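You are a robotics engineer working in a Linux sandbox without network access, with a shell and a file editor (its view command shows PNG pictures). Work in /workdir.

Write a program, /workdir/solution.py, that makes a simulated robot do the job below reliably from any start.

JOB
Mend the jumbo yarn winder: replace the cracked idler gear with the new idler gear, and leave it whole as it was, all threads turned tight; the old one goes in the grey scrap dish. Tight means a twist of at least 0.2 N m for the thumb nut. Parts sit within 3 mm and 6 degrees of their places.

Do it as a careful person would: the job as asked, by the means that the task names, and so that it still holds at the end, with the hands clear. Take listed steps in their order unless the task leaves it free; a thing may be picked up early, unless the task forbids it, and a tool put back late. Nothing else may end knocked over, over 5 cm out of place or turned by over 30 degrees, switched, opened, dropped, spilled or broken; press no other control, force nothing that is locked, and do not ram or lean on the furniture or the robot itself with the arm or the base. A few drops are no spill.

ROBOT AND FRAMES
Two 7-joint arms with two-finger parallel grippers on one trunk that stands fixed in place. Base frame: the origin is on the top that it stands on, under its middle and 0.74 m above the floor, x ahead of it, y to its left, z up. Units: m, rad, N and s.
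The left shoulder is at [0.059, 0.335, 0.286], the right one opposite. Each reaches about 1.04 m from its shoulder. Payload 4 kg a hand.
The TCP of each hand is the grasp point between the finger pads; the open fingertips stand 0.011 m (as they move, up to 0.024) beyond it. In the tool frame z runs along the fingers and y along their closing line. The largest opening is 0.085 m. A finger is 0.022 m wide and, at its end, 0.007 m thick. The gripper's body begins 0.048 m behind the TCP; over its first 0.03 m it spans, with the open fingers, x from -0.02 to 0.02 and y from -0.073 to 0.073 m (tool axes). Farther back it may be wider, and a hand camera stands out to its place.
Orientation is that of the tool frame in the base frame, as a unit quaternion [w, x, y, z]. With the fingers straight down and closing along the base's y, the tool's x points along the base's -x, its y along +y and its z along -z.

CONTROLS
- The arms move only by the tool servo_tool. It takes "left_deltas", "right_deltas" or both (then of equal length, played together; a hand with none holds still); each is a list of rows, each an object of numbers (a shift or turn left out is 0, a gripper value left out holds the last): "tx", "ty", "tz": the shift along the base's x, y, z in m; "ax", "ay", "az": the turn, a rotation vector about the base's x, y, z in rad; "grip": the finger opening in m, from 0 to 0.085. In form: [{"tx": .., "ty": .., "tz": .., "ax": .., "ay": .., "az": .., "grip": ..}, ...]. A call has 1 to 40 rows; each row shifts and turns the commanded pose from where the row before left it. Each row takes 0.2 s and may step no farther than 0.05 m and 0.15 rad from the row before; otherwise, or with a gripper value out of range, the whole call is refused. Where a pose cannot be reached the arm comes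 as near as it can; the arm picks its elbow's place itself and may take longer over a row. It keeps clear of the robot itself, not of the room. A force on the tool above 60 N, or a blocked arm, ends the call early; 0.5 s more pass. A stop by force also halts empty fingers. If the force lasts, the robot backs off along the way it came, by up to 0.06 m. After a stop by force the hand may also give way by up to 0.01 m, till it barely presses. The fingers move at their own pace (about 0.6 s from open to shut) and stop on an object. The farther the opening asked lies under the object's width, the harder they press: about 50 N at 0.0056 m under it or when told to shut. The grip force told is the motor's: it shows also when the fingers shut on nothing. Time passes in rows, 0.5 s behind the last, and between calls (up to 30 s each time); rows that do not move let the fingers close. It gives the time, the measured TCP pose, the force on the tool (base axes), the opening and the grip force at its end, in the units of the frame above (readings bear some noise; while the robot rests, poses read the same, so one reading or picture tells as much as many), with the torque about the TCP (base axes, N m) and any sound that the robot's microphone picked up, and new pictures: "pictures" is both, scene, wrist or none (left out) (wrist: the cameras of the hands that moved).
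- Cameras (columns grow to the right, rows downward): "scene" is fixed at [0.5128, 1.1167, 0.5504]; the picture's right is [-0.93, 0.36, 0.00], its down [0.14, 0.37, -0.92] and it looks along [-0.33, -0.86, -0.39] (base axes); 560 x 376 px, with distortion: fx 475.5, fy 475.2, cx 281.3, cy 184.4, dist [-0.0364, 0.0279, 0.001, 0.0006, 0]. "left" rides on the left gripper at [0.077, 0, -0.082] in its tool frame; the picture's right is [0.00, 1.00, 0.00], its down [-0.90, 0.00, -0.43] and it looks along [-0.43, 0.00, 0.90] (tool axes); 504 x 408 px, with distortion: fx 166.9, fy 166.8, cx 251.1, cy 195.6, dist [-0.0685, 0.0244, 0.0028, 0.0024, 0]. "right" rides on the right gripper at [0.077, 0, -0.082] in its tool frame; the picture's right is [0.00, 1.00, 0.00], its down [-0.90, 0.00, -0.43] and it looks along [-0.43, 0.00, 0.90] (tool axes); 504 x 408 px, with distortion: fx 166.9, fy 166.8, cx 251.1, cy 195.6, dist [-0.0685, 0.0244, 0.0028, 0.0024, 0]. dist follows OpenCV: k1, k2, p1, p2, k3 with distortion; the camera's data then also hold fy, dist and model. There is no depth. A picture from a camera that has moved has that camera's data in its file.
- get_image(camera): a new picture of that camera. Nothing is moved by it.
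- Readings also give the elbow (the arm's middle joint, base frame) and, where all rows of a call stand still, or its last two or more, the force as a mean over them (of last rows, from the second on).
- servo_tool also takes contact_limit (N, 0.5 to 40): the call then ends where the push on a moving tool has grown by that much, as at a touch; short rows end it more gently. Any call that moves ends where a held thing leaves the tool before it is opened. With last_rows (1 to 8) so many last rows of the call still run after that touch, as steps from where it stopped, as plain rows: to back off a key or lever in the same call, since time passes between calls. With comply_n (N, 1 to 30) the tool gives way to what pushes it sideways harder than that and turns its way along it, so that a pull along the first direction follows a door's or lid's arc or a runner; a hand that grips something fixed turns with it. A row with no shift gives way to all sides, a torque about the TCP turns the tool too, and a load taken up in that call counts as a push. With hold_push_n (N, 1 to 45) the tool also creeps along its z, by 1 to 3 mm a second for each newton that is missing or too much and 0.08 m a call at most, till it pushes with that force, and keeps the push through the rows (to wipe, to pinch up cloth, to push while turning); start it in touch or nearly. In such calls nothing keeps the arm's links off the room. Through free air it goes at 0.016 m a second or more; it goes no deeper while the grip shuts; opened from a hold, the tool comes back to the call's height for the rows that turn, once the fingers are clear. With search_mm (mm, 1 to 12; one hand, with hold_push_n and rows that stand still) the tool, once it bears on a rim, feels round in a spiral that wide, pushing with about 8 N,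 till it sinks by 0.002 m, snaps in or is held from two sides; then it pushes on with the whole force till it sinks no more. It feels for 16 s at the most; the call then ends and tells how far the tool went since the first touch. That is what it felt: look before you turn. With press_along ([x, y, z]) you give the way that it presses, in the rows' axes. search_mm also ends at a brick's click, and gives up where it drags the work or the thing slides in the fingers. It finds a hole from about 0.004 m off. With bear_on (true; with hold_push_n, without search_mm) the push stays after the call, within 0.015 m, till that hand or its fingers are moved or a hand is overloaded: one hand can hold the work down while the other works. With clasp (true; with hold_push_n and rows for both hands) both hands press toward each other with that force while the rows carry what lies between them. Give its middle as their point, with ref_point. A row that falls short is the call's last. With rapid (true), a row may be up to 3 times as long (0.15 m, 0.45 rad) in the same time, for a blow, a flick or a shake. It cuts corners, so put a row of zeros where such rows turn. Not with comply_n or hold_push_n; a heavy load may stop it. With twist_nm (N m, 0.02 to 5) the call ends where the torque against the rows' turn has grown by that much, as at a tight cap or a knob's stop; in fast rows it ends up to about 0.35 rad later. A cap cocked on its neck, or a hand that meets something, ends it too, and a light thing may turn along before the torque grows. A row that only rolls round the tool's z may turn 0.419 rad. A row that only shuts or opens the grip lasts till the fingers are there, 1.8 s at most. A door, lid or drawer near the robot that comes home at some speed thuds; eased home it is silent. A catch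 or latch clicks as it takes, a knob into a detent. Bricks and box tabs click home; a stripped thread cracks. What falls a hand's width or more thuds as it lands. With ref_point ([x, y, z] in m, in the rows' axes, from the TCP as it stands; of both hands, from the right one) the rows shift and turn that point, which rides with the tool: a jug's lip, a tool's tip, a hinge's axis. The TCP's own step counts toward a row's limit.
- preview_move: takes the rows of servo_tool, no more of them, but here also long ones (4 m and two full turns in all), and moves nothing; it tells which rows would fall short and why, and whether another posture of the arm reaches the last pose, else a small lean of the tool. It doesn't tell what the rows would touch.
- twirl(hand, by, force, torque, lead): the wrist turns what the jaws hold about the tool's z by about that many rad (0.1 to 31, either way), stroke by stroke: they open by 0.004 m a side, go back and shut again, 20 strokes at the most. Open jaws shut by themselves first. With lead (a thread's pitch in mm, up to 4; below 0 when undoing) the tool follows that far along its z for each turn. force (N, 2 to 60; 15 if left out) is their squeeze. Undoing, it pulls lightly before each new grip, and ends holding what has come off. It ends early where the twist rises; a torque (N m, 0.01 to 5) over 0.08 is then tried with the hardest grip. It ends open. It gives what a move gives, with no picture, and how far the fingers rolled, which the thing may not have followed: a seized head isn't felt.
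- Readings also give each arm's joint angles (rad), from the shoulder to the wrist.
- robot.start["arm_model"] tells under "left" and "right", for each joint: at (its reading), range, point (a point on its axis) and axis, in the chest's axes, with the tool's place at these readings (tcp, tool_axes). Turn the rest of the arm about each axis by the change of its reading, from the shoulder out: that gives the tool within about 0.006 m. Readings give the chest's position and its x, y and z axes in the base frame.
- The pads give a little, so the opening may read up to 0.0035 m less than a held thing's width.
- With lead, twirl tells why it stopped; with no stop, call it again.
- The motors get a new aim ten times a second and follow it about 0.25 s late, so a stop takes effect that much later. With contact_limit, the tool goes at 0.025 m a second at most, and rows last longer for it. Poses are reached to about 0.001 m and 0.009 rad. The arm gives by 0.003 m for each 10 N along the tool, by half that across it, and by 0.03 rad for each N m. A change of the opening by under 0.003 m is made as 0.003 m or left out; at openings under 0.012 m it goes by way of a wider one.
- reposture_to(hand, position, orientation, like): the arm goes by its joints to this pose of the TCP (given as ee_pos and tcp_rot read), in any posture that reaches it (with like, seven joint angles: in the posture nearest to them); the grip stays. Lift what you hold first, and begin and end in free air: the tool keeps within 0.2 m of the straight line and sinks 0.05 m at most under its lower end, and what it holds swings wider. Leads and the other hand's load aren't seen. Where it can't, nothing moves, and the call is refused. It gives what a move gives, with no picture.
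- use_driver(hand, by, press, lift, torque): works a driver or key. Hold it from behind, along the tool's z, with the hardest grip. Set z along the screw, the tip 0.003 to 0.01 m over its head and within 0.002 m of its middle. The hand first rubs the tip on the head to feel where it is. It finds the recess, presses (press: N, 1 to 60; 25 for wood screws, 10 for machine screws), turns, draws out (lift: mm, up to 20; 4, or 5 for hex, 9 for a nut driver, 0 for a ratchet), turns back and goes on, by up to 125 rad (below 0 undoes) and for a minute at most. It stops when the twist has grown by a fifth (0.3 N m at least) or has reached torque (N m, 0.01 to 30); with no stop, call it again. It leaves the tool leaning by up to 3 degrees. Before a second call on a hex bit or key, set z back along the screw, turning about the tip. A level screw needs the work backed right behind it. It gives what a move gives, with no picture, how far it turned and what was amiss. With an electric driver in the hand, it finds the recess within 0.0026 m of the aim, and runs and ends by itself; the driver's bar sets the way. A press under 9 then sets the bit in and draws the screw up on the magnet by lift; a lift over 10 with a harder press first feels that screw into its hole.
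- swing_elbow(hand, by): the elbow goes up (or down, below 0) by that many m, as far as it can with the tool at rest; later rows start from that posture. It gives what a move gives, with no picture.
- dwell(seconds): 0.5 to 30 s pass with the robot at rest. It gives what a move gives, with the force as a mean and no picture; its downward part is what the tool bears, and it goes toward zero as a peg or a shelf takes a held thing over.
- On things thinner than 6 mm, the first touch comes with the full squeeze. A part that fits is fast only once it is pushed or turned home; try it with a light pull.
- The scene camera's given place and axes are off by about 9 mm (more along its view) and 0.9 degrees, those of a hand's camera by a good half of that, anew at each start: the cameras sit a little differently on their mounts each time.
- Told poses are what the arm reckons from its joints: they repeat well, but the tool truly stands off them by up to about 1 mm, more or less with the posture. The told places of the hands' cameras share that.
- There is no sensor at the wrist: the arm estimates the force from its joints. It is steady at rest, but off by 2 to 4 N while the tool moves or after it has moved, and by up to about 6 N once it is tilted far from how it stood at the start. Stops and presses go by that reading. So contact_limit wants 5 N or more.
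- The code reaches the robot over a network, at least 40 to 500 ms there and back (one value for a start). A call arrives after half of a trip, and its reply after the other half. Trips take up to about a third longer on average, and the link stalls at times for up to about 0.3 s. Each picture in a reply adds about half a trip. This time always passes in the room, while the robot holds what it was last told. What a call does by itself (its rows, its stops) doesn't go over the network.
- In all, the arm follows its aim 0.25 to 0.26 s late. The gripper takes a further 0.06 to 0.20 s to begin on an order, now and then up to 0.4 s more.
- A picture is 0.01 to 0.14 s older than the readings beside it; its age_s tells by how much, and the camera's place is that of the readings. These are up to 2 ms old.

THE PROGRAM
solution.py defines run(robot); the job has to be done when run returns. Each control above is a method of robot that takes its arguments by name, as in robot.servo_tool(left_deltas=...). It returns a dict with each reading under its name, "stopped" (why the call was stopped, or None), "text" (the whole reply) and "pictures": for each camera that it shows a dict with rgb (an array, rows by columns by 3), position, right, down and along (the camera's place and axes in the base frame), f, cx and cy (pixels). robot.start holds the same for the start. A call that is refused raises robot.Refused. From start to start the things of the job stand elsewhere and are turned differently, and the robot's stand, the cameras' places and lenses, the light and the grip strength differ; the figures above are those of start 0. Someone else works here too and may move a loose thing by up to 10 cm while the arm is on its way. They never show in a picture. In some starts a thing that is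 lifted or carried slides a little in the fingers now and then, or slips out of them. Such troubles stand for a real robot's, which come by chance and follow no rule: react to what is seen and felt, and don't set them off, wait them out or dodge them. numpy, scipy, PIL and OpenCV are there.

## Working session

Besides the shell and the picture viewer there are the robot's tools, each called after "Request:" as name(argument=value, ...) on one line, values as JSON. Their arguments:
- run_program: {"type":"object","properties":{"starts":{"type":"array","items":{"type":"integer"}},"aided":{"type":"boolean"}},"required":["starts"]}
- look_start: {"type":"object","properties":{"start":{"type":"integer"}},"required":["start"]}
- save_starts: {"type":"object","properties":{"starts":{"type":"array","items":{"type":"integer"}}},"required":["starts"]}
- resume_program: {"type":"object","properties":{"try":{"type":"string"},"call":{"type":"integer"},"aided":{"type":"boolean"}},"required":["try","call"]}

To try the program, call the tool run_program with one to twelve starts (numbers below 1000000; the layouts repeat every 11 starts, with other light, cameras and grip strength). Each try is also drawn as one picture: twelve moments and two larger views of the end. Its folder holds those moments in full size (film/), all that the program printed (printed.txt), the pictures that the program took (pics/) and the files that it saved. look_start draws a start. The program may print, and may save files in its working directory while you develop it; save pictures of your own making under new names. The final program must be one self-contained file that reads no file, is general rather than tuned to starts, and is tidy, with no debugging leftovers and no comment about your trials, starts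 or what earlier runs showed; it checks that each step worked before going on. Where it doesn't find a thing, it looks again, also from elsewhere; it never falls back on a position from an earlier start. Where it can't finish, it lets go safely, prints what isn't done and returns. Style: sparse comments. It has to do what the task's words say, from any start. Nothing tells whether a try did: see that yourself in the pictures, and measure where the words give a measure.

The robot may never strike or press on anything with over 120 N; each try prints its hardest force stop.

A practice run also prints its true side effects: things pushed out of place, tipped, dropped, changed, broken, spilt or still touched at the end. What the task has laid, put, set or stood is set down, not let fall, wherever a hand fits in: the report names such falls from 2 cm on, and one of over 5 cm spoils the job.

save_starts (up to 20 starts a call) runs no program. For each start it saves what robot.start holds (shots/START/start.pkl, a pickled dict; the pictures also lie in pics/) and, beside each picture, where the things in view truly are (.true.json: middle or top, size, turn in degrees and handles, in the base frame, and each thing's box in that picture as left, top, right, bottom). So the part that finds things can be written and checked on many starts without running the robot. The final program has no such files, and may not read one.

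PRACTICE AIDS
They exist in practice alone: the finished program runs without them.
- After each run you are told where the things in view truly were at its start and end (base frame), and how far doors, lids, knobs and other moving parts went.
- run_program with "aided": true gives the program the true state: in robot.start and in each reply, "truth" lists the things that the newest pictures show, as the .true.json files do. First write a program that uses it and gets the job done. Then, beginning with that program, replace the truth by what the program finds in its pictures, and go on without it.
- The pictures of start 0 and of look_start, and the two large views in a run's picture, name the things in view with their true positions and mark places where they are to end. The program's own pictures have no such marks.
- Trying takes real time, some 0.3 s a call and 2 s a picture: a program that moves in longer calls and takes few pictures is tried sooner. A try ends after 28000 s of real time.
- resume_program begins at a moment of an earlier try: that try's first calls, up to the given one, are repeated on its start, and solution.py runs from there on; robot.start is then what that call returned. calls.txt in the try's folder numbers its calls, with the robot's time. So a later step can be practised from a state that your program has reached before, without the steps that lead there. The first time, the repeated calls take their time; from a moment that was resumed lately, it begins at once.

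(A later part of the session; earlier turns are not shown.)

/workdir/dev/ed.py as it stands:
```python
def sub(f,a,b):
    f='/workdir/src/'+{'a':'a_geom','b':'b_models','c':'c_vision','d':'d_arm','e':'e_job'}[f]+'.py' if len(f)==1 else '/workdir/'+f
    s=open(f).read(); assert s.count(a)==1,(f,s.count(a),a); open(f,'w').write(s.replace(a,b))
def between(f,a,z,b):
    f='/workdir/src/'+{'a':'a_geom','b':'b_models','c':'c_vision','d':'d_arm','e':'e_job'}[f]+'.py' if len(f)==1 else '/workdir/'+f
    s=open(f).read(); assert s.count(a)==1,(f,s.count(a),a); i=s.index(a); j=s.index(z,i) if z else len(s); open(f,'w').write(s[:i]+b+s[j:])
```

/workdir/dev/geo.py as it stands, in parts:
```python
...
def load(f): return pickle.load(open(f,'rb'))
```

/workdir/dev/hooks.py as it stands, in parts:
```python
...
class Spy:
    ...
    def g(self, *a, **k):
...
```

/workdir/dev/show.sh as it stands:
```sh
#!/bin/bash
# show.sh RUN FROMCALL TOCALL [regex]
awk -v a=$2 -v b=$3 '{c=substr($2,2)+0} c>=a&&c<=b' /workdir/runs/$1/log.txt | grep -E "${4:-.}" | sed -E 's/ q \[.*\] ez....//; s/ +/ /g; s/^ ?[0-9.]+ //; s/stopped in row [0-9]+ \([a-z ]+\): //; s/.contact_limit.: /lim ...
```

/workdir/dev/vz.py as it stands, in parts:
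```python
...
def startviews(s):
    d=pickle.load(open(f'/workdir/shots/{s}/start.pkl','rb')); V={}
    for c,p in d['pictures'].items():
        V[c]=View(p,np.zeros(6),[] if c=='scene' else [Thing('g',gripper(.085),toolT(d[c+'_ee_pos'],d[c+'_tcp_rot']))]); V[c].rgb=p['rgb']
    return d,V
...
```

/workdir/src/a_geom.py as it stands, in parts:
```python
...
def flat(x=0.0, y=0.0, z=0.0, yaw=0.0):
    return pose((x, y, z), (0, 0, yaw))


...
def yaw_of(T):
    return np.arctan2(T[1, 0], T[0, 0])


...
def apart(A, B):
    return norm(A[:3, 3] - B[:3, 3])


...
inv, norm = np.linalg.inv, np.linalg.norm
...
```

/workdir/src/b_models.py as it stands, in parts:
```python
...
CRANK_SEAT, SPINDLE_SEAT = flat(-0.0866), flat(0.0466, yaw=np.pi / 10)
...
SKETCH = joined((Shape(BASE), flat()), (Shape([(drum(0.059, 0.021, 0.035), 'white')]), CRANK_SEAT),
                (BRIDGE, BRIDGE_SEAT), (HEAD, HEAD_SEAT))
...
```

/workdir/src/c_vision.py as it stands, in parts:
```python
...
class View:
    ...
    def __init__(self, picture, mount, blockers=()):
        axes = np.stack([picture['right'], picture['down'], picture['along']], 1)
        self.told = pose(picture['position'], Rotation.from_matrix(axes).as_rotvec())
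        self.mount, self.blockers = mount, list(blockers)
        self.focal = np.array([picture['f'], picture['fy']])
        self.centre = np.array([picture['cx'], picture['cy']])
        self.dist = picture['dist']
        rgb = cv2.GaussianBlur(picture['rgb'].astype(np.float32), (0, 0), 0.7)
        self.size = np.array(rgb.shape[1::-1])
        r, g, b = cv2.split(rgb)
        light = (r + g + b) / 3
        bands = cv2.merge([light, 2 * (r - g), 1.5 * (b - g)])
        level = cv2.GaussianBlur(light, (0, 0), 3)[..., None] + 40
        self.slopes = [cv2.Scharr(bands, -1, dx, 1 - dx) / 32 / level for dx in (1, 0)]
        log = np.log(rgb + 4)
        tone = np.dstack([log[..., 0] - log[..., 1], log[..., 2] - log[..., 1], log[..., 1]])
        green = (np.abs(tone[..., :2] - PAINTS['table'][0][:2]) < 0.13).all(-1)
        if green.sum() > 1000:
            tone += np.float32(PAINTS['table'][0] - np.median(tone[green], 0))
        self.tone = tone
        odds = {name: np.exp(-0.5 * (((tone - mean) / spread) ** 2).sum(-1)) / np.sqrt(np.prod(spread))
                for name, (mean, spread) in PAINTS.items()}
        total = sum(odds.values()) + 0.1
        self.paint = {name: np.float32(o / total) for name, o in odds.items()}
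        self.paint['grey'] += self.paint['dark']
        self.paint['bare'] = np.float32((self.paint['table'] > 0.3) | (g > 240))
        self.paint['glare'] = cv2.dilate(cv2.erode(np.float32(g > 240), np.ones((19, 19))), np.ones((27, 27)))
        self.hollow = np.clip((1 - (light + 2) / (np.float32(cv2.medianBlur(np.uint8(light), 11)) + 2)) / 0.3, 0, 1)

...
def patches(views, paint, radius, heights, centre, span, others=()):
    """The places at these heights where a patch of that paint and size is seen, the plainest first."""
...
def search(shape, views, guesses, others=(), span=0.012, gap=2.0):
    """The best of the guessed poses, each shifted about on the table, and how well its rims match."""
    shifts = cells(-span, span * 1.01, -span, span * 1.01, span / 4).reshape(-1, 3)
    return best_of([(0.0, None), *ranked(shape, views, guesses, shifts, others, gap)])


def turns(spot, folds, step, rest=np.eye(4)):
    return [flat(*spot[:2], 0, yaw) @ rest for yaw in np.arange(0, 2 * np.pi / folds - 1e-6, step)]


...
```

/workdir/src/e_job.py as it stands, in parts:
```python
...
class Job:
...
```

```bash
cd /workdir && cat > dev/fw.py <<'E'
from vz import *
import types,json
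from multiprocessing import Pool
def one(s):
    d=pickle.load(open(f'shots/{s}/start.pkl','rb')); j=Job(types.SimpleNamespace(start=d)); views=j.first_views
    k=s%11; true=flat(.26,-.429,0,-np.pi/4) if k==1 else flat(.47,.187,0,np.pi/2) if k in(3,5,7,10) else flat(.22,.537,0,np.pi/2)
    R=[search(SKETCH, views, turns(spot, 1, np.pi / 18, inv(CRANK_SEAT)), span=0.024, gap=4) for spot in patches(views, 'white', 0.055, [0.035], (0.3, 0), 0.9)[:12]]
    ok=lambda T:T is not None and apart(T,true)<.05 and abs(yaw_of(inv(true)@T))<.25
    return s,max([a for a,T in R if ok(T)],default=0),max([a for a,T in R if not ok(T)],default=0)
cv2.setNumThreads(1)
with Pool(2) as p: R=np.array(p.map(one,sorted(int(x) for x in os.listdir('shots')),1))
print('mean',R[:,1:].mean(0).round(3),'maxfalse',R[:,2].max().round(2)); print(' '.join('%d:%.2f/%.2f'%tuple(r) for r in R if r[1]<.37 or r[2]>.3))
E
time dev/py dev/fw.py; cat > dev/_e.py <<'E'
from ed import *
sub('c',"""        self.paint['grey'] += self.paint['dark']
""","""        self.paint['grey'] += self.paint['dark']
        self.paint['wood'] = np.maximum(self.paint['wood'], np.clip((r - 225) / 10, 0, 1))  # sunlight bleaches it
""")
E
dev/py dev/_e.py; dev/py dev/fw.py
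```

```text
mean [0.531 0.256] maxfalse 0.34
2:0.54/0.31 37:0.31/0.23 42:0.63/0.34 47:0.56/0.34 204:0.56/0.31 217:0.64/0.30 218:0.34/0.26 303:0.47/0.31 306:0.36/0.24 320:0.33/0.26 331:0.36/0.24
mean [0.554 0.278] maxfalse 0.35
2:0.57/0.32 4:0.59/0.31 5:0.64/0.32 8:0.65/0.31 20:0.50/0.31 24:0.49/0.30 31:0.43/0.32 34:0.48/0.31 35:0.64/0.31 41:0.62/0.32 42:0.64/0.33 200:0.51/0.31 207:0.45/0.30 211:0.67/0.32 217:0.64/0.33 218:0.42/0.31 300:0.62/0.31 302:0.65/0.35 305:0.61/0.31 320:0.34/0.27 323:0.57/0.31 328:0.59/0.32 331:0.36/0.28 332:0.56/0.30
real	1m42.146s
user	3m19.674s
sys	0m1.236s
```

```bash
cd /workdir && cat > dev/ins.py <<'E'
import re,sys
for run in sys.argv[1:]:
    print('==',run); on=False; last=''
    for l in open(run+'/log.txt'):
        t=' '.join(l.split()[1:])
        if '> insert' in l: on=True; print(t[:70])
        if not on: continue
        if ' fit ' in l and 'TRUE' in l and not last: last=re.search(r'-> (.*)',t).group(1)
        if ' fit frame' in l: fr=re.search(r'-> (.*)',t).group(1)
        if '< aim_at' in l: print('  ',t.split()[0],last,'| frame',fr,'| goal',t.split('aim_at_seat')[1],end=''); last=''
        if '. servo' in l and 'contact' in l: F=re.search(r'F \[.*?\]',l).group(0)
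        if '< ease' in l: print(' short %.1f'%(1e3*float(t.split()[-1])),F)
        if '> let_go' in l or '!!' in l: on=False
E
python3 dev/ins.py runs/042_start401 runs/042_start406; grep "fit spindle\|fit crank " runs/042_start40[16]/log.txt | cut -c10-200
```

```text
== runs/042_start401
c205 > insert new gear (0.0 0.0 21.0 y-0.0 t0.0) [[0,0,0],[0,0,0],[1,0
   c208 (470.6 186.2 70.6 y90.6 t0.2) share 0.95 TRUE d=[-0.4 0.5 0.6] y35 t0 | frame (470.4 187.1 0.1 y90.2 t0.0) share 0.88 | goal  (470.8 186.7 62.1 y-90.3 t0.0) short 2.2 F [-1.1, 3.2, 2.9]
c221 > insert gear bridge (0.0 0.0 50.0 y0.0 t0.0) [[0,0,0],[0,0,0],[1
   c224 (471.0 186.8 90.9 y90.2 t0.1) share 0.93 TRUE d=[-0.1 0. 0.2] y90 t0 | frame (470.6 187.3 0.2 y90.2 t0.0) share 0.85 | goal  (471.0 218.0 75.1 y-89.7 t0.4) short 17.9 F [-0.3, 1.0, 0.7]
   c228 (471.2 187.4 87.7 y90.1 t1.0) share 0.92 TRUE d=[0.1 0.7 0.5] y90 t2 | frame (470.6 187.5 -0.0 y90.2 t0.0) share 0.82 | goal  (471.1 217.9 74.6 y-89.8 t0.3) short 18.7 F [-0.1, 0.8, 1.6]
   c232 (470.7 187.4 86.8 y89.8 t0.4) share 0.91 TRUE d=[-0.2 0.7 -0.1] y89 t1 | frame (470.5 187.4 0.0 y90.2 t0.0) share 0.85 | goal  (471.0 218.9 74.6 y-89.8 t0.7) short 13.6 F [-0.6, 0.9, 0.9]
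   c236 (471.0 188.9 87.0 y90.3 t0.5) share 0.89 TRUE d=[-0.2 0.2 0. ] y90 t1 | frame (470.4 187.3 0.1 y90.2 t0.0) share 0.86 | goal  (470.9 216.7 74.6 y-89.8 t0.8) short 10.3 F [-0.4, 1.5, 1.1]
   c240 (470.8 185.8 87.3 y90.2 t0.5) share 0.92 TRUE d=[-0.3 1.1 0.4] y90 t1 | frame (470.6 187.4 0.1 y90.2 t0.0) share 0.83 | goal  (470.1 217.6 74.6 y-89.8 t1.1) short 9.8 F [-0.5, 1.9, 0.4]
   c244 (470.0 186.8 87.0 y90.1 t0.4) share 0.92 TRUE d=[-0. 0.1 0.1] y90 t1 | frame (470.5 187.3 0.1 y90.2 t0.0) share 0.86 | goal  (471.9 217.6 74.6 y-89.8 t1.2) short 18.8 F [0.1, 1.1, 1.5]
c262 > insert gear bridge (0.0 0.0 50.0 y0.0 t0.0) [[0,0,0],[0,0,0],[1
   c265 (470.6 186.9 91.5 y90.1 t0.1) share 0.91 TRUE d=[-0.4 0.2 0.8] y90 t0 | frame (470.4 187.0 0.1 y90.2 t0.0) share 0.84 | goal  (470.8 217.5 74.6 y-90.0 t0.1) short 18.1 F [0.7, 0.9, 1.2]
   c269 (470.7 187.1 86.7 y90.6 t0.5) share 0.93 TRUE d=[-0.5 0.3 -0. ] y90 t0 | frame (470.6 187.3 0.0 y90.2 t0.0) share 0.85 | goal  (471.0 217.9 74.3 y-90.0 t0.1) short 17.9 F [0.7, 1.1, 1.5]
   c273 (471.3 186.8 86.7 y90.1 t0.2) share 0.93 TRUE d=[ 0.2 0.1 -0.1] y90 t0 | frame (470.6 187.3 0.1 y90.2 t0.0) share 0.83 | goal  (471.0 218.9 74.4 y-90.0 t0.1) short 10.2 F [-0.1, 0.3, 2.2]
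   c277 (471.6 188.5 86.9 y90.6 t0.2) share 0.88 TRUE d=[0.3 0.8 0.1] y90 t0 | frame (470.6 187.3 0.1 y90.2 t0.0) share 0.83 | goal  (471.1 217.0 74.3 y-90.0 t0.2) short 17.8 F [0.3, 1.5, 1.2]
   c281 (471.7 186.1 87.2 y90.3 t0.4) share 0.92 TRUE d=[-0.4 0.4 0.5] y90 t0 | frame (470.6 187.2 0.2 y90.2 t0.0) share 0.85 | goal  (470.1 217.7 74.2 y-90.1 t0.5) short 2.2 F [0.3, 2.1, 3.2]
c448 > insert winding head (46.6 0.0 63.0 y17.1 t0.0) [[0,0,0],[0,0,4]
   c450 (471.2 233.2 90.5 y107.4 t0.3) share 0.79 TRUE d=[-0.4 -0.6 -0. ] y106 t0 | frame (470.8 186.1 0.1 y90.2 t0.0) share 0.86 | goal  (467.2 246.4 150.3 y-72.7 t0.2) short 2.2 F [-0.4, 1.3, 2.4]
== runs/042_start406
c236 > insert new gear (0.0 0.0 21.0 y0.0 t0.0) [[0,0,0],[0,0,0],[1,0,
   c239 (470.8 187.3 70.6 y89.6 t0.2) share 1.00 TRUE d=[0.7 0.6 0.6] y-160 t0 | frame (470.6 187.2 0.1 y89.9 t0.1) share 0.98 | goal  (470.9 187.0 62.1 y-90.6 t0.0) short 1.7 F [0.6, 0.5, 5.5]
c252 > insert gear bridge (0.0 0.0 50.0 y0.0 t0.0) [[0,0,0],[0,0,0],[1
   c255 (470.8 187.4 90.7 y89.6 t0.3) share 0.97 TRUE d=[-0. 0.7 0.1] y90 t0 | frame (470.7 187.3 0.1 y89.9 t0.0) share 0.95 | goal  (471.2 218.4 74.9 y-89.8 t0.2) short 17.9 F [0.8, 2.2, 0.8]
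   c259 (471.3 187.1 87.3 y90.0 t0.3) share 0.98 TRUE d=[0.3 0.3 0.5] y90 t0 | frame (470.5 187.3 0.0 y89.9 t0.0) share 0.97 | goal  (471.0 218.4 74.7 y-89.8 t0.2) short 9.0 F [0.1, 1.8, 1.1]
   c263 (471.5 187.0 88.3 y90.0 t0.5) share 0.97 TRUE d=[-0.5 0.3 0.4] y90 t1 | frame (470.2 187.4 -0.1 y89.9 t0.0) share 0.95 | goal  (470.7 219.3 74.6 y-89.8 t0.5) short 17.6 F [1.2, 0.2, 2.9]
   c267 (470.5 188.7 87.4 y89.7 t0.5) share 0.98 TRUE d=[-0.4 0.9 0.6] y90 t0 | frame (470.5 187.2 0.0 y89.9 t0.0) share 0.96 | goal  (471.0 217.1 74.6 y-89.9 t0.6) short 18.0 F [-1.3, 1.4, 2.6]
   c271 (471.2 186.3 87.5 y89.7 t0.2) share 0.99 TRUE d=[-0.7 0.5 -0.2] y90 t0 | frame (470.4 187.4 0.0 y89.9 t0.0) share 0.95 | goal  (469.9 218.3 74.6 y-89.9 t0.7) short 2.1 F [0.7, 0.7, 3.0]
c437 > insert winding head (46.6 0.0 63.0 y17.5 t0.0) [[0,0,0],[0,0,4]
   c439 (470.9 234.3 91.1 y107.2 t0.4) share 0.79 TRUE d=[ 0.2 0.3 -0.4] y106 t0 | frame (471.0 187.4 0.1 y89.9 t0.0) share 0.97 | goal  (467.3 248.2 150.1 y-72.6 t0.2) short 2.3 F [-0.5, 1.1, 5.2]
start401/log.txt:  43.2 c17       fit crank [v2,v3,v4,v5] (471.7 99.8 0.0 y89.9 t0.0) -> (471.5 100.1 0.0 y90.0 t0.0) share 0.63 TRUE d=[1.5 0.1 0.5] y90 t0 
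start401/log.txt: 108.9 c51       fit crank [v12,v13,v14,v15] (471.4 100.0 0.0 y90.3 t0.0) -> (471.0 100.3 0.1 y90.0 t0.0) share 0.70 TRUE d=[1.  0.3 0.6] y90 t0 
start401/log.txt: 108.9 c51       fit spindle [v12,v13,v14,v15] (470.6 233.5 -0.0 y109.9 t0.0) -> (470.6 233.4 0.0 y108.1 t0.0) share 0.80 TRUE d=[0.6 0.4 0.5] y108 t0 
start401/log.txt: 419.0 c197       fit crank [v32] (470.9 100.5 0.0 y90.0 t0.0) -> (470.7 100.6 0.2 y90.1 t0.0) share 0.82 TRUE d=[0.7 0.6 0.7] y90 t0 
start401/log.txt: 419.0 c197       fit spindle [v32] (470.4 234.0 -0.0 y108.1 t0.0) -> (470.4 233.8 -0.1 y108.6 t0.0) share 0.80 TRUE d=[0.4 0.8 0.4] y108 t0 
start401/log.txt: 890.2 c440       fit spindle [v61,v62] (470.6 232.7 -0.0 y108.6 t0.0) -> (470.6 232.6 0.0 y107.3 t0.0) share 0.94 TRUE d=[ 0.6 -0.4  0.5] y107 t0 
start406/log.txt:  28.1 c13       fit crank [v0,v1,v2,v3] (471.0 100.3 0.0 y89.9 t0.0) -> (470.9 100.6 0.0 y89.8 t0.0) share 0.90 TRUE d=[0.9 0.6 0.5] y90 t0 
start406/log.txt:  97.0 c48       fit crank [v10,v11,v12,v13] (470.6 100.5 0.0 y89.8 t0.0) -> (470.6 100.7 -0.2 y89.9 t0.0) share 0.88 TRUE d=[0.6 0.7 0.3] y90 t0 
start406/log.txt:  97.0 c48       fit spindle [v10,v11,v12,v13] (471.3 233.2 -0.0 y109.3 t0.0) -> (471.2 233.4 0.0 y108.5 t0.0) share 0.66 TRUE d=[1.2 0.4 0.5] y108 t0 
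start406/log.txt: 483.8 c228       fit crank [v40] (470.4 100.5 0.0 y89.9 t0.0) -> (470.4 100.5 -0.2 y89.9 t0.0) share 0.90 TRUE d=[0.4 0.5 0.3] y90 t0 
start406/log.txt: 483.8 c228       fit spindle [v40] (469.8 233.2 -0.0 y108.5 t0.0) -> (470.1 233.2 -0.1 y108.0 t0.0) share 0.79 TRUE d=[0.1 0.2 0.4] y108 t0 
start406/log.txt: 870.5 c429       fit spindle [v59,v60] (470.0 233.0 -0.0 y108.0 t0.0) -> (470.2 233.1 -0.0 y107.4 t0.0) share 0.78 TRUE d=[0.2 0.1 0.5] y108 t0 
```

```bash
cd /workdir && cat > dev/ins2.py <<'E'
import re,sys,numpy as np
num=lambda s:np.array([float(x) for x in re.findall(r'-?\d+\.?\d*',s)])
what=sys.argv[1]
for run in sys.argv[2:]:
    k=int(run.split('start')[1])%11; lay='1' if k==1 else 'B' if k in(3,5,7,10) else 'A'
    on=False; out=[]; last=None
    for l in open(run+'/log.txt'):
        if '> insert '+what in l: on=True
        if not on: continue
        if ' fit frame' in l: fr=num(re.search(r'-> (\(.*?\))',l).group(1))
        if '< sight' in l: hold=num(l.split('hold')[1])
        if '< aim_at' in l: g=num(l.split('aim_at_seat')[1])
        if '. servo' in l and 'contact' in l: p=num(re.search(r'\} (\(.*?\))',l).group(1)); F=num(re.search(r'F \[.*?\]',l).group(0))
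        if '< ease' in l: print(lay,run[5:8]+run[14:].rjust(4),'frame %.1f %.1f %.1f'%tuple(fr[[0,1,3]]),'hold %.1f %.1f'%tuple(hold[:2]),'goal %.1f %.1f %.1f'%tuple(g[[0,1,3]]),'end-goal %4.1f %4.1f %4.1f'%tuple((p-g)[[0,1,3]]),'OK' if float(l.split()[-1])<.004 else 'snag %.0f'%(1e3*float(l.split()[-1])))
        if '> let_go' in l or '!!' in l: on=False
E
python3 dev/ins2.py 'gear bridge' runs/032* runs/037* runs/040* runs/042* | sort -s -k1,1
```

```text
1 032 133 frame 259.8 -428.9 -44.9 hold -30.4 -0.0 goal 281.4 -450.5 -44.9 end-goal -0.1  0.0 -0.1 OK
1 037 133 frame 259.7 -429.0 -44.9 hold -31.7 0.0 goal 282.1 -451.3 -44.9 end-goal -0.4  0.1  0.0 OK
1 037 210 frame 259.2 -429.3 -44.9 hold -30.6 -0.2 goal 280.8 -451.2 -45.0 end-goal  0.7  0.0  0.1 OK
1 042 408 frame 258.8 -428.9 -44.8 hold -30.3 0.2 goal 280.5 -450.2 -44.8 end-goal  0.2 -0.1  0.2 OK
A 032 130 frame 219.1 536.7 90.1 hold 31.4 0.3 goal 219.5 568.1 -90.1 end-goal  0.0  0.0  0.1 OK
A 032 132 frame 219.9 536.7 90.2 hold 32.0 0.4 goal 220.3 568.7 -89.9 end-goal -0.4 -0.3  0.1 OK
A 032 134 frame 220.0 537.3 90.1 hold 32.2 0.3 goal 220.1 569.6 -89.7 end-goal  0.3  0.3 -0.2 OK
A 032 138 frame 220.1 537.2 90.1 hold 32.3 0.2 goal 220.3 569.5 -89.9 end-goal -0.2  0.0  0.1 OK
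A 032 140 frame 220.1 535.9 90.0 hold -31.6 0.4 goal 219.7 567.7 90.0 end-goal  0.5  0.2  0.1 OK
A 032 141 frame 219.6 537.3 90.1 hold 31.3 0.6 goal 220.0 568.5 -89.7 end-goal -0.7 -0.4 -0.5 OK
A 037 141 frame 219.5 536.8 90.2 hold 31.8 0.6 goal 219.9 568.4 -89.7 end-goal -0.1  0.0  0.1 OK
A 037 200 frame 220.1 536.2 89.8 hold 31.1 0.3 goal 220.5 567.3 -90.1 end-goal -0.2  0.1 -0.1 OK
A 037  37 frame 220.3 536.8 90.2 hold 32.5 0.2 goal 220.4 569.4 -89.9 end-goal -0.3 -0.4  0.3 OK
A 040 200 frame 220.2 536.1 89.9 hold 30.6 0.3 goal 220.6 566.8 -90.1 end-goal -0.2  0.0 -0.1 OK
A 040 204 frame 220.3 537.0 90.1 hold 30.2 0.2 goal 220.6 567.3 -90.1 end-goal -0.3 -0.2 -0.1 OK
A 040 211 frame 220.2 536.4 90.1 hold 31.7 0.6 goal 220.6 568.1 -89.8 end-goal -0.4  0.0  0.1 snag 10
A 040 211 frame 220.2 536.6 90.1 hold 31.7 0.6 goal 220.6 568.3 -89.8 end-goal -0.5  0.1 -0.3 OK
A 040  50 frame 219.1 536.7 90.3 hold 31.7 0.5 goal 219.4 568.5 -89.7 end-goal  0.0 -0.3 -0.1 OK
A 042 400 frame 220.0 537.2 90.0 hold 31.9 0.3 goal 220.3 569.1 -90.0 end-goal -0.3  0.0  0.2 OK
A 042 402 frame 219.1 536.6 89.8 hold 31.6 0.7 goal 219.8 568.4 -90.2 end-goal  0.0  0.0 -0.2 OK
A 042 404 frame 220.6 536.7 89.9 hold 30.9 0.3 goal 220.9 567.8 -90.0 end-goal -0.2  0.5  0.0 OK
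A 042 405 frame 220.9 537.2 89.9 hold 31.0 0.1 goal 221.0 568.3 -90.1 end-goal -0.3  0.6  0.1 OK
A 042 409 frame 219.7 536.8 90.1 hold 30.7 0.5 goal 220.0 567.5 -89.8 end-goal -0.1  0.2  0.0 OK
A 042 411 frame 219.9 537.3 90.1 hold 32.3 0.5 goal 220.4 569.6 -90.0 end-goal -0.3 -0.3 -0.2 OK
B 032 131 frame 469.9 187.3 89.9 hold 30.1 -0.1 goal 469.9 217.5 -90.2 end-goal  0.0 -0.5  0.0 OK
B 032 137 frame 470.1 187.0 89.9 hold 30.8 0.4 goal 470.6 217.8 -90.1 end-goal -0.4  0.1 -0.1 OK
B 032 139 frame 470.5 186.4 90.0 hold 31.0 0.1 goal 470.5 217.5 -89.9 end-goal -0.2 -0.3  0.3 OK
B 037  16 frame 470.6 187.4 90.0 hold 31.1 0.3 goal 470.7 218.6 -89.8 end-goal -0.1  0.1 -0.4 OK
B 037 216 frame 471.2 186.5 89.7 hold 31.6 0.3 goal 471.4 218.3 -90.1 end-goal  0.0 -0.3 -0.1 snag 9
B 037 216 frame 471.2 186.4 89.7 hold 31.6 0.3 goal 471.4 218.2 -90.1 end-goal -0.1 -0.5 -0.1 OK
B 040 212 frame 470.0 186.9 89.8 hold 31.3 0.3 goal 470.5 218.2 -90.3 end-goal -0.1  0.3  0.1 OK
B 040 311 frame 471.0 186.9 89.9 hold 29.9 0.3 goal 471.3 216.9 -90.0 end-goal  0.0  0.3 -0.2 snag 10
B 040 311 frame 471.0 186.8 90.0 hold 29.9 0.3 goal 471.2 216.7 -90.0 end-goal -0.5  0.3  0.2 OK
B 042 401 frame 470.6 187.3 90.2 hold 30.6 0.7 goal 471.0 218.0 -89.7 end-goal -0.1 -0.4 -0.1 snag 18
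B 042 401 frame 470.6 187.5 90.2 hold 30.6 0.6 goal 471.1 217.9 -89.8 end-goal -0.1 -0.4  0.4 snag 19
B 042 401 frame 470.5 187.4 90.2 hold 30.7 0.6 goal 471.0 218.9 -89.8 end-goal -0.3 -0.5  0.0 snag 14
B 042 401 frame 470.4 187.3 90.2 hold 30.7 0.6 goal 470.9 216.7 -89.8 end-goal -0.4  0.9  0.0 snag 10
B 042 401 frame 470.6 187.4 90.2 hold 30.7 0.6 goal 470.1 217.6 -89.8 end-goal  0.1  0.0 -0.1 snag 10
B 042 401 frame 470.5 187.3 90.2 hold 30.7 0.6 goal 471.9 217.6 -89.8 end-goal -0.3  0.0  0.0 snag 19
B 042 401 frame 470.4 187.0 90.2 hold 30.6 0.4 goal 470.8 217.5 -90.0 end-goal -0.2  0.0 -0.2 snag 18
B 042 401 frame 470.6 187.3 90.2 hold 30.6 0.4 goal 471.0 217.9 -90.0 end-goal -0.4  0.3 -0.1 snag 18
B 042 401 frame 470.6 187.3 90.2 hold 30.6 0.3 goal 471.0 218.9 -90.0 end-goal -0.1 -0.5 -0.2 snag 10
B 042 401 frame 470.6 187.3 90.2 hold 30.7 0.4 goal 471.1 217.0 -90.0 end-goal -0.4  0.4 -0.2 snag 18
B 042 401 frame 470.6 187.2 90.2 hold 30.6 0.3 goal 470.1 217.7 -90.1 end-goal  0.3  0.2  0.0 OK
B 042 403 frame 468.5 187.3 89.9 hold 32.0 0.3 goal 469.0 219.4 -90.3 end-goal -0.3 -0.2  0.1 OK
B 042 406 frame 470.7 187.3 89.9 hold 31.1 0.7 goal 471.2 218.4 -89.8 end-goal  0.0 -0.2 -0.4 snag 18
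B 042 406 frame 470.5 187.3 89.9 hold 31.1 0.7 goal 471.0 218.4 -89.8 end-goal -0.7 -0.3  0.1 snag 9
B 042 406 frame 470.2 187.4 89.9 hold 31.1 0.7 goal 470.7 219.3 -89.8 end-goal  0.1 -0.5  0.1 snag 18
B 042 406 frame 470.5 187.2 89.9 hold 31.1 0.7 goal 471.0 217.1 -89.9 end-goal -0.1  0.4 -0.1 snag 18
B 042 406 frame 470.4 187.4 89.9 hold 31.2 0.7 goal 469.9 218.3 -89.9 end-goal  0.6 -0.2 -0.1 OK
B 042 410 frame 470.0 186.6 90.0 hold 31.5 0.0 goal 470.2 218.3 -90.2 end-goal -0.5  0.0 -0.1 OK
```

```bash
cd /workdir && python3 dev/ins.py runs/042_start404 | cut -c1-230; grep "fit spindle" runs/042_start404/log.txt | cut -c10-200; dev/show.sh 042_start404 445 470 | grep -v "search\|sightings" | cut -c1-190 | head -70
```

```text
== runs/042_start404
c221 > insert new gear (0.0 0.0 21.0 y-0.1 t0.0) [[0,0,0],[0,0,0],[1,0
c261 > insert new gear (0.0 0.0 21.0 y0.6 t0.0) [[0,0,0],[0,0,0],[1,0,
   c264 (221.3 536.3 70.3 y90.6 t0.4) share 0.93 TRUE d=[ 0.4 -0.3 1.3] y119 t1 | frame (220.6 536.7 -0.0 y89.9 t0.0) share 0.95 | goal  (220.8 536.4 62.0 y-89.5 t0.1) short 2.3 F [-2.0, -0.5, 0.1]
c277 > insert gear bridge (0.0 0.0 50.0 y0.0 t0.0) [[0,0,0],[0,0,0],[1
   c281 (221.0 536.8 90.8 y89.9 t0.3) share 0.97 TRUE d=[ 0.1 -0. 0.2] y90 t0 | frame (220.6 536.7 0.0 y89.9 t0.0) share 0.92 | goal  (220.9 567.8 75.1 y-90.0 t0.4) short 1.7 F [-0.9, 0.8, 3.5]
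c454 > insert winding head (46.6 0.0 63.0 y16.3 t0.0) [[0,0,0],[0,0,4]
   c457 (220.8 582.7 91.0 y106.1 t0.3) share 0.62 TRUE d=[0.2 0.7 2.5] y101 t1 | frame (220.7 536.8 0.2 y89.9 t0.0) share 0.90 | goal  (216.9 597.9 150.4 y-73.8 t0.1) short 17.6 F [-0.1, -0.5, 0.5]
   c461 (221.1 583.2 87.1 y106.1 t0.3) share 0.61 TRUE d=[0.5 0.2 2.6] y101 t1 | frame (220.6 536.7 0.2 y89.9 t0.0) share 0.92 | goal  (215.7 597.6 150.4 y-69.8 t0.2) short 4.4 F [0.3, -1.0, 0.2]
   c465 (221.0 582.7 86.8 y110.1 t0.3) share 0.57 TRUE d=[0.7 0. 2.3] y105 t1 | frame (220.7 536.5 0.3 y89.8 t0.0) share 0.91 | goal  (218.0 597.9 150.5 y-77.8 t0.2) short 17.9 F [-1.0, -0.6, -0.1]
   c469 (222.3 583.2 86.5 y102.5 t0.3) share 0.65 TRUE d=[0.8 0.2 2. ] y98 t1 | frame (220.7 536.8 0.2 y89.9 t0.0) share 0.92 | goal  (214.9 597.4 150.4 y-65.8 t0.2) short 4.5 F [-0.1, 0.0, -2.0]
   c473 (221.4 583.4 87.1 y114.3 t0.1) share 0.57 TRUE d=[-0.1 0.5 2.6] y109 t1 | frame (220.6 536.8 0.2 y89.9 t0.0) share 0.91 | goal  (219.0 598.5 150.4 y-81.8 t0.2) short 18.3 F [0.5, -0.2, -0.6]
   c477 (222.7 583.3 86.5 y98.2 t0.3) share 0.65 TRUE d=[0.2 0.5 2. ] y93 t1 | frame (220.9 536.9 0.3 y89.9 t0.0) share 0.90 | goal  (212.8 596.3 150.5 y-55.8 t0.2) short 17.9 F [-0.2, -0.9, -0.5]
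   c481 (221.7 583.9 86.7 y124.3 t0.1) share 0.60 TRUE d=[ 0.1 -0.1 2.2] y119 t1 | frame (220.8 536.9 0.0 y89.8 t0.0) share 0.91 | goal  (221.9 598.7 150.3 y-91.8 t0.2) short 20.2 F [0.0, 0.2, -0.4]
   c485 (221.3 582.8 86.8 y88.2 t0.1) share 0.61 TRUE d=[ 0.3 -0.3 1.4] y83 t1 | frame (220.6 536.5 0.2 y89.9 t0.0) share 0.90 | goal  (208.8 592.9 150.5 y-37.8 t0.2) short 18.6 F [-0.4, -0.6, -0.9]
   c489 (221.0 582.9 87.2 y142.4 t0.3) share 0.61 TRUE d=[-0.1 -0.5 1.7] y137 t2 | frame (220.8 536.7 0.0 y89.9 t0.0) share 0.89 | goal  (226.7 597.5 150.4 y-109.8 t0.3) short 20.2 F [1.0, -0.9, 0.5]
c516 > insert winding head (46.6 0.0 63.0 y16.8 t0.0) [[0,0,0],[0,0,4]
   c518 (220.9 583.5 90.6 y106.5 t0.4) share 0.62 TRUE d=[ 1.2 -0.3 1.1] y101 t1 | frame (220.8 536.6 0.2 y89.9 t0.0) share 0.92 | goal  (216.9 597.6 150.2 y-73.3 t0.1) short 17.3 F [-0.3, 0.2, -0.8]
   c522 (221.8 582.8 86.8 y107.0 t0.5) share 0.62 TRUE d=[1.1 0. 1.3] y101 t1 | frame (220.9 536.7 0.2 y89.9 t0.0) share 0.90 | goal  (215.9 597.4 150.3 y-69.3 t0.2) short 21.8 F [0.6, -0.2, -1.1]
   c526 (221.6 582.6 86.7 y111.0 t0.4) share 0.49 TRUE d=[ 0.8 -0.6 6.2] y102 t1 | frame (220.6 536.6 0.2 y89.9 t0.0) share 0.93 | goal  (217.7 598.9 150.3 y-77.3 t0.2) short 21.9 F [-1.0, -0.1, -0.8]
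   c530 (221.4 582.5 87.0 y102.4 t0.4) share 0.57 TRUE d=[ 0.7 -0.5 5.5] y93 t2 | frame (220.4 536.6 0.3 y89.9 t0.0) share 0.91 | goal  (214.3 598.6 150.3 y-65.3 t0.2) short 7.9 F [-0.9, 0.3, 0.5]
   c534 (221.2 583.1 86.8 y114.9 t0.1) share 0.55 TRUE d=[ 0.9 -0.9 6.3] y106 t1 | frame (220.7 536.8 0.1 y89.9 t0.0) share 0.93 | goal  (219.1 599.9 150.2 y-81.3 t0.2) short 21.9 F [-1.3, -0.7, 0.3]
   c538 (221.6 582.2 86.9 y98.8 t0.5) share 0.55 TRUE d=[ 0.9 -0.6 5.4] y90 t2 | frame (220.8 536.8 0.3 y89.9 t0.0) share 0.91 | goal  (212.0 597.6 150.4 y-55.3 t0.2) short 21.4 F [0.4, -0.8, -0.6]
   c542 (221.6 583.6 87.3 y125.0 t0.1) share 0.56 TRUE d=[ 1.1 -0.4 5.9] y116 t2 | frame (220.8 536.9 0.1 y89.8 t0.0) share 0.91 | goal  (222.1 600.2 150.3 y-91.3 t0.2) short 22.4 F [0.6, 0.6, -1.0]
   c546 (220.8 581.7 87.0 y88.8 t0.5) share 0.55 TRUE d=[ 0.7 -0.7 5.5] y80 t2 | frame (220.6 536.8 0.2 y89.9 t0.0) share 0.91 | goal  (207.7 594.1 150.3 y-37.3 t0.1) short 22.4 F [-0.5, 0.4, 0.1]
   c550 (222.4 583.0 87.0 y142.7 t0.2) share 0.52 TRUE d=[ 1.4 -0.4 5.5] y133 t2 | frame (221.0 537.0 0.0 y89.9 t0.0) share 0.88 | goal  (227.4 599.1 150.2 y-109.3 t0.1) short 22.5 F [1.0, 0.0, -0.2]
c576 > insert winding head (46.6 0.0 63.0 y12.9 t0.0) [[0,0,0],[0,0,4]
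   c579 (220.8 583.4 90.9 y102.7 t0.3) share 0.86 TRUE d=[ 0.4 0.7 -0.6] y102 t0 | frame (220.6 536.7 0.2 y89.9 t0.0) share 0.91 | goal  (217.6 597.3 150.2 y-77.2 t0.1) short 1.6 F [-0.8, 0.3, 3.0]
9       fit spindle [v10,v11,v12,v13] (219.5 582.2 -0.0 y103.4 t0.0) -> (219.6 582.2 0.0 y104.3 t0.0) share 0.60 TRUE d=[-0.4 -0.8  0.5] y108 t0 
95       fit spindle [v30] (219.8 583.0 -0.0 y108.8 t0.0) -> (220.2 582.9 -0.1 y107.7 t0.0) share 0.92 TRUE d=[ 0.2 -0.1  0.4] y108 t0 
13       fit spindle [v35] (219.8 583.2 -0.0 y107.7 t0.0) -> (220.1 583.0 -0.1 y107.9 t0.0) share 0.94 TRUE d=[0.1 0.  0.4] y108 t0 
53       fit spindle [v46] (221.5 584.2 -0.0 y103.4 t0.0) -> (221.5 584.1 -0.0 y106.5 t0.0) share 0.64 TRUE d=[1.5 1.1 0.5] y108 t0 
45       fit spindle [v61,v62] (220.0 582.7 -0.0 y106.5 t0.0) -> (220.2 582.8 -0.0 y106.2 t0.0) share 0.71 TRUE d=[ 0.2 -0.2  0.5] y108 t0 
07       fit spindle [v76,v77] (219.8 583.0 -0.0 y106.2 t0.0) -> (219.9 582.9 0.0 y106.7 t0.0) share 0.64 TRUE d=[-0.1 -0.1  0.5] y109 t0 
67       fit spindle [v91,v92] (220.0 583.0 -0.0 y102.2 t0.0) -> (220.1 583.0 -0.0 y102.8 t0.0) share 0.68 TRUE d=[0.1 0.  0.5] y104 t0 
c445 look 62 (229.0 547.0 120.5 y102.7 t0.2)
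c445 < look_down v62 
c445 > phase spindle [v61,v62] 
c445 fit spindle [v61,v62] (220.0 582.7 -0.0 y106.5 t0.0) -> (220.2 582.8 -0.0 y106.2 t0.0) share 0.71 TRUE d=[ 0.2 -0.2 0.5] y108 t0 
c445 > fetch winding head 
c445 > pick winding head 
c445 > plan_grasp winding head [] 
c445 < plan_grasp [(15.5 0.0 87.0 y180.0 t0.0),0.0325] 
c445 > gets_to (237.0 770.3 151.9 y-71.2 t0.0) 0.0585 
c446 . servo 14 (232.3 653.1 160.8 y22.3 t0.3) w58.5 g0 F [-0.3, -0.8, 0.7] Tz 0.13 
c447 . servo 14 (236.7 770.2 151.8 y-71.0 t0.0) w58.5 g0 F [0.3, -0.3, -1.1] Tz 0.03 
c448 . servo 2 (236.6 770.0 151.8 y-71.0 t0.0) w58.5 g0 F [0.0, 0.4, -1.6] Tz 0.03 
c448 < gets_to True 
c448 > confirm winding head 
c449 look 63 (236.8 769.9 151.8 y-71.1 t0.2)
c449 > is_there winding head [v63] 
c449 fit winding head [v63] (242.0 755.6 -0.1 y108.8 t0.0) -> (242.4 755.5 -0.1 y109.0 t0.0) share 0.96 TRUE d=[ 1. -0.5 -0.6] y108 t0 
c449 < is_there True 
c449 > keep_track v63 winding head 
c450 . servo 1 (237.3 769.4 126.9 y-71.2 t0.1) w58.5 g0 F [-1.1, -0.4, -0.9] Tz 0.16 
c450 > ease (237.3 770.2 86.9 y-71.0 t0.0) 
c451 . servo 11 {lim8} (236.9 770.0 86.9 y-71.0 t0.1) w58.5 g0 F [0.9, 0.1, -0.6] Tz 0.32 
c451 < ease 0.0004578 
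c452 . servo 1 (237.0 770.3 87.0 y-71.0 t0.0) w32.7 g46 F [0.5, -0.3, -0.9] Tz 0.21 
c452 > take_hold winding head (15.5 -0.0 87.0 y180.0 t0.0) 
c453 look 64 (237.3 770.2 86.6 y-71.1 t0.2)
c453 fit winding head [v64] (242.5 755.3 -0.3 y108.9 t0.2) -> (242.2 755.7 -0.4 y108.9 t0.3) share 0.97 TRUE d=[ 0.8 -0. -0.9] y108 t0 
c453 > ease (237.2 770.2 96.9 y-71.0 t0.0) 0.003 20 
c454 . servo 4 {lim20} (237.0 769.8 97.4 y-71.0 t0.0) w32.7 g46 F [0.0, 0.6, -2.7] Tz -0.09 
c454 < ease 0.0006418 
c454 < pick (15.5 0.0 87.0 y180.0 t0.0) 
c454 > insert winding head (46.6 0.0 63.0 y16.3 t0.0) [[0,0,0],[0,0,4],[0,0,-4],[0,0,8],[0,0,-8],..] 
c454 > gets_to (216.5 597.5 178.1 y-73.8 t0.1) None 
c454 # carry winding head len 250 top 91 rows 15
c455 . servo 14 (216.5 597.3 177.7 y-73.9 t0.1) w31.9 g46 F [1.0, -0.1, -2.9] Tz 0.2 
c456 . servo 1 (216.5 597.1 178.3 y-73.9 t0.2) w31.9 g46 F [1.3, 0.9, -3.0] Tz 0.21 
c456 < gets_to True 
c456 > aim_at_seat (46.6 0.0 63.0 y16.3 t0.0) 
c456 > sight 
c457 look 65 (216.5 597.2 178.1 y-73.9 t0.2)
c457 # OFF winding head held [-0.4 -0.9 -2.6] tool [0.7 0.6 2.6] tilt 1 believed 0 v65
c457 fit winding head [v65] (220.9 582.8 91.1 y106.1 t0.2) -> (220.8 582.7 91.0 y106.1 t0.3) share 0.62 TRUE d=[0.2 0.7 2.5] y101 t1 
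c457 fit winding head [v65] (220.9 582.8 91.1 y106.1 t0.2) -> (221.2 582.0 89.2 y106.1 t1.2) share 0.81 TRUE d=[0.4 1.2 0.7] y101 t1 
c457 < sight v65 hold [15.2 0.2 87.1][ 0. 0. -0.]
c457 fit frame [v65] (220.5 536.6 0.0 y89.9 t0.0) -> (220.7 536.8 0.2 y89.9 t0.0) share 0.90 
c457 < aim_at_seat (216.9 597.9 150.4 y-73.8 t0.1) 
c458 . servo 6 (217.1 598.1 168.6 y-73.9 t0.2) w31.9 g46 F [1.3, 0.2, -1.4] Tz 0.16 
c458 > ease (216.9 597.9 148.4 y-73.8 t0.1) 0.0015 7 
c459 . servo 14 {lim7} (216.5 597.9 166.0 y-73.9 t0.1) w31.9 g46 F [-0.1, -0.5, 0.5] Tz 0.11 the force on the tool changed by as much as was asked; the commanded pose now lies on the row's l
c459 < ease 0.01764 
c460 . servo 3 (216.8 598.0 174.4 y-73.9 t0.4) w31.9 g46 F [0.5, 0.4, -3.2] Tz 0.03 
c460 > aim_at_seat (46.6 0.0 63.0 y20.3 t0.0) 
c460 > sight 
c461 look 66 (216.8 597.8 174.2 y-73.9 t0.2)
c461 fit winding head [v66] (221.1 583.3 87.1 y106.1 t0.3) -> (221.1 583.2 87.1 y106.1 t0.3) share 0.61 TRUE d=[0.5 0.2 2.6] y101 t1 
c461 fit winding head [v66] (221.1 583.3 87.1 y106.1 t0.3) -> (221.7 582.1 85.9 y106.1 t1.7) share 0.78 TRUE d=[0.7 0.8 1.4] y101 t1 
c461 < sight v66 hold [15.4 0.2 87.1][ 0. 0. -0.]
c461 fit frame [v66] (220.5 536.6 0.0 y89.9 t0.0) -> (220.6 536.7 0.2 y89.9 t0.0) share 0.92 
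c461 < aim_at_seat (215.7 597.6 150.4 y-69.8 t0.2) 
c462 . servo 4 (216.2 598.1 168.5 y-69.4 t0.3) w31.9 g46 F [0.2, 0.1, -2.7] Tz 0.25 
c462 > ease (215.7 597.6 148.4 y-69.8 t0.2) 0.0015 7 
c463 . servo 14 {lim7} (215.9 597.6 152.8 y-69.9 t0.3) w31.9 g46 F [0.3, -1.0, 0.2] Tz 0.11 the force on the tool changed by as much as was asked; the commanded pose now lies on the row's li
c463 < ease 0.004447 
c464 . servo 6 (216.3 597.9 174.0 y-69.9 t0.4) w31.9 g46 F [-0.4, -0.6, -2.5] Tz -0.03 
c464 > aim_at_seat (46.6 0.0 63.0 y12.3 t0.0) 
c464 > sight 
c465 look 67 (216.2 597.4 173.9 y-69.9 t0.2)
c465 fit winding head [v67] (221.0 582.8 86.8 y110.1 t0.3) -> (221.0 582.7 86.8 y110.1 t0.3) share 0.57 TRUE d=[0.7 0. 2.3] y105 t1 
c465 fit winding head [v67] (221.0 582.8 86.8 y110.1 t0.3) -> (220.8 583.4 83.7 y110.1 t0.3) share 0.81 TRUE d=[ 0.7 0.3 -0.8] y105 t1 
c465 < sight v67 hold [15.4 0.3 87.1][ 0. 0. -0.]
```

```bash
cd /workdir && cat > dev/op.py <<'E'
import re,sys,collections
R=collections.defaultdict(list)
for run in sys.argv[1:]:
    w=0;sh=[];aim=False
    for l in open(run+'/log.txt'):
        m=re.search(r' w(\d+\.\d) g',l)
        if m: w=float(m.group(1))
        if '> take_hold' in l: w0=w; name=' '.join(l.split()[4:6]); first=True; s0=None
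        if ' fit ' in l and 'share' in l:
            s=float(re.search(r'share (\S+)',l).group(1)); sh.append(s)
            if 'name' in dir() and s0 is None: s0=s
        if '> aim_at_seat' in l: aim=True; sh=[]; off=''
        if aim and '# OFF' in l and 'held' in l: off='*'
        if aim and '< sight' in l:
            aim=False
            if first: R[name].append('%s%s:%.1f,%d/%d/%d'%(off,run[14:],w-w0,100*s0,100*sh[0],100*sh[-1])); first=False
for k,v in R.items(): print(k,' '.join(v))
E
python3 dev/op.py runs/032* runs/037* runs/040* runs/042*
```

```text
new gear *130:0.0,95/94/100 131:0.0,94/89/92 132:0.0,92/95/97 133:0.0,97/91/89 134:0.0,90/98/96 136:0.0,88/100/98 137:0.0,96/98/98 *138:-0.4,92/37/91 138:0.0,94/95/91 139:0.0,94/90/83 140:0.0,88/85/94 141:0.0,89/96/94 133:0.0,95/94/88 141:0.0,91/87/93 16:0.0,95/91/93 200:0.0,91/100/100 210:0.0,88/98/87 216:0.0,98/86/87 37:0.0,84/94/93 200:0.0,98/100/100 204:0.0,92/95/97 211:0.0,93/97/98 212:0.0,76/94/93 311:0.0,91/98/97 50:0.0,90/91/96 400:0.0,91/99/96 401:0.0,93/95/88 402:0.0,91/83/97 403:0.0,88/100/98 404:0.0,86/93/95 405:0.0,90/84/76 406:0.0,86/100/98 408:0.0,90/90/91 409:0.0,86/94/89 410:0.0,95/98/97 411:0.0,84/72/93
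gear bridge 130:0.0,98/96/96 131:0.0,98/96/96 132:0.0,97/95/96 133:0.0,100/96/99 134:0.0,95/95/96 137:0.0,98/91/91 138:0.0,94/95/95 139:0.0,83/97/97 140:0.0,98/100/97 141:0.0,96/94/94 133:0.0,100/99/97 141:0.0,96/92/91 16:0.0,90/92/92 200:0.0,99/96/97 210:0.0,98/97/98 216:0.0,94/91/91 37:0.0,97/97/97 200:0.0,98/97/96 204:0.0,97/94/95 211:0.0,95/94/95 212:0.0,97/93/94 311:0.0,92/95/95 50:0.0,96/94/95 400:0.0,89/96/96 401:0.0,97/93/93 401:0.0,98/91/91 402:0.0,98/77/92 402:0.0,98/97/97 403:0.0,97/96/95 404:0.0,98/97/97 405:0.0,96/91/85 406:0.0,96/97/97 408:0.0,53/55/93 408:0.0,98/92/89 409:0.0,98/95/95 410:0.0,97/97/97 411:0.0,97/94/93
thumb nut 130:0.0,79/82/93 130:0.0,93/92/53 131:0.0,92/96/97 131:0.0,88/95/90 132:0.0,90/84/89 132:0.0,81/86/69 133:0.0,91/94/86 133:0.0,84/91/65 134:0.0,91/79/84 134:0.0,80/87/92 137:0.0,89/93/78 137:0.0,91/96/100 138:0.0,87/83/85 138:0.0,93/91/79 138:0.0,81/91/97 139:0.0,93/92/86 139:0.0,93/100/89 140:0.0,73/78/72 140:0.0,70/75/61 141:0.0,77/74/43 141:0.0,77/80/65 133:0.0,78/85/82 133:0.0,84/90/64 141:0.0,75/76/59 141:0.0,80/80/87 16:0.0,86/97/94 *16:0.0,86/85/91 16:0.0,72/90/84 200:0.0,96/92/97 200:0.0,79/86/81 210:0.0,84/89/86 210:0.0,79/86/78 216:0.0,93/90/93 216:0.0,80/96/83 37:0.0,91/77/55 *37:0.0,88/51/88 37:0.0,79/91/74 200:0.0,63/94/93 200:0.0,84/83/90 204:0.0,81/87/88 204:0.0,82/88/91 211:0.0,82/96/88 211:0.0,80/94/89 311:0.0,85/95/82 311:0.0,89/95/76 50:0.0,86/84/86 50:0.0,84/71/75 400:0.0,90/83/79 400:0.0,90/85/83 401:0.0,79/93/84 401:0.0,81/100/90 402:0.0,79/86/89 402:0.0,64/81/70 403:0.0,79/95/96 403:0.0,80/90/88 404:0.0,73/79/85 404:0.0,76/81/72 405:0.0,84/88/76 405:0.0,81/86/69 406:0.0,79/97/91 406:0.0,86/89/96 408:0.0,81/91/81 408:0.0,69/85/87 409:0.0,77/85/79 409:0.0,84/70/55 410:0.0,90/93/80 410:0.0,92/92/97 411:0.0,70/75/90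 411:0.0,82/70/69
winding head 130:0.0,91/80/71 131:0.0,96/82/84 132:0.0,99/78/60 133:0.0,94/72/80 134:0.0,96/72/61 137:0.0,91/71/73 138:0.0,86/75/77 139:0.0,76/68/73 140:0.0,92/79/80 141:0.0,98/82/83 133:0.0,96/76/61 141:0.0,94/82/64 16:0.0,94/82/66 200:0.0,84/82/79 200:0.0,88/81/77 210:0.0,96/84/82 216:0.0,60/59/67 37:0.0,89/82/72 *200:-0.8,94/16/84 200:0.0,93/81/78 204:0.0,96/81/80 211:0.0,95/87/87 311:0.0,94/77/68 50:0.0,96/71/67 400:0.0,90/77/64 401:0.0,98/79/67 402:0.0,92/72/66 403:0.0,96/85/85 *404:-0.8,97/62/81 404:-0.4,95/62/81 404:0.0,96/86/83 405:0.0,93/68/72 406:0.0,98/79/78 408:0.0,95/86/90 409:0.0,93/76/79 410:0.0,97/82/64 411:0.0,96/77/78
```

```bash
cd /workdir && grep -h -m1 "fit winding head" runs/04[02]*/log.txt runs/037*/log.txt | grep -o "share [0-9.]*" | sort | tr '\n' ' ' | sed 's/share //g'; echo; for p in "new gear" "gear bridge" "thumb nut" "winding head" "cracked gear"; do echo -n "$p: "; for r in runs/04[02]* runs/037* runs/032*; do sed -n '/> inspect/,$p' $r/log.txt | grep "fit $p" | grep -o "share [0-9.]*"; done | sort | head -6 | tr '\n' ' '; echo; done; dev/show.sh 042_start402 412 420 | grep -v "search" | cut -c1-200 | head -30
```

```text
0.33 0.49 0.62 0.65 0.65 0.65 0.65 0.66 0.68 0.69 0.69 0.69 0.70 0.70 0.70 0.71 0.71 0.71 0.72 0.72 0.72 0.73 0.75 0.75 0.79 0.80 
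new gear: share 0.48 share 0.49 share 0.50 share 0.50 share 0.51 share 0.52 
gear bridge: share 0.76 share 0.77 share 0.78 share 0.79 share 0.82 share 0.83 
thumb nut: share 0.64 share 0.67 share 0.68 share 0.69 share 0.69 share 0.70 
winding head: share 0.56 share 0.63 share 0.64 share 0.65 share 0.66 share 0.66 
cracked gear: share 0.46 share 0.60 share 0.64 share 0.66 share 0.72 share 0.81 
c412 . servo 4 (227.2 547.1 120.1 y102.7 t0.1) w84.7 g0 F [-1.9, 1.6, 0.9] Tz -0.1 
c412 < gets_to True 
c413 look 51 (227.3 547.0 120.1 y102.8 t0.1)
c413 < look_down v51 
c413 > phase spindle [v50,v51] 
c413 fit spindle [v50,v51] (219.8 582.4 -0.0 y107.6 t0.0) -> (219.9 582.4 -0.0 y106.9 t0.0) share 0.78 TRUE d=[-0.1 -0.6 0.5] y108 t0 
c413 > fetch winding head 
c413 > pick winding head 
c413 > plan_grasp winding head [] 
c413 < plan_grasp [(15.5 0.0 87.0 y180.0 t0.0),0.0325] 
c413 > gets_to (63.5 593.9 151.9 y-49.2 t0.0) 0.0585 
c414 . servo 14 (145.0 579.3 137.4 y23.5 t0.3) w58.7 g0 F [0.8, 1.1, 1.2] Tz 0.15 
c415 . servo 13 (63.2 594.0 151.6 y-49.0 t0.3) w58.7 g0 F [0.8, 0.4, 0.6] Tz 0.13 
c415 < gets_to True 
c415 > confirm winding head 
c416 look 52 (63.4 594.4 151.6 y-49.0 t0.1)
c416 > is_there winding head [v52] 
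c416 fit winding head [v52] (73.6 582.2 -0.1 y130.8 t0.0) -> (72.4 580.6 -0.1 y126.6 t0.0) share 0.23 TRUE d=[ -1.2 -62.6 -0.6] y131 t0 
c416 < is_there False 
c416 !! confirm Anew()
c416 !! pick Anew()
c416 !! fetch Anew()
c416 !! fit_head Anew()
c416 > attempt recover 
c416 # step 16 call 416
c416 > recover 
c416 > rise 0.25 
c417 . servo 8 (63.9 593.8 249.8 y-49.0 t0.3) w58.7 g0 F [0.2, 0.5, -0.7] Tz 0.0 
c417 > is_on_seat winding head 
c417 < is_on_seat False 
```

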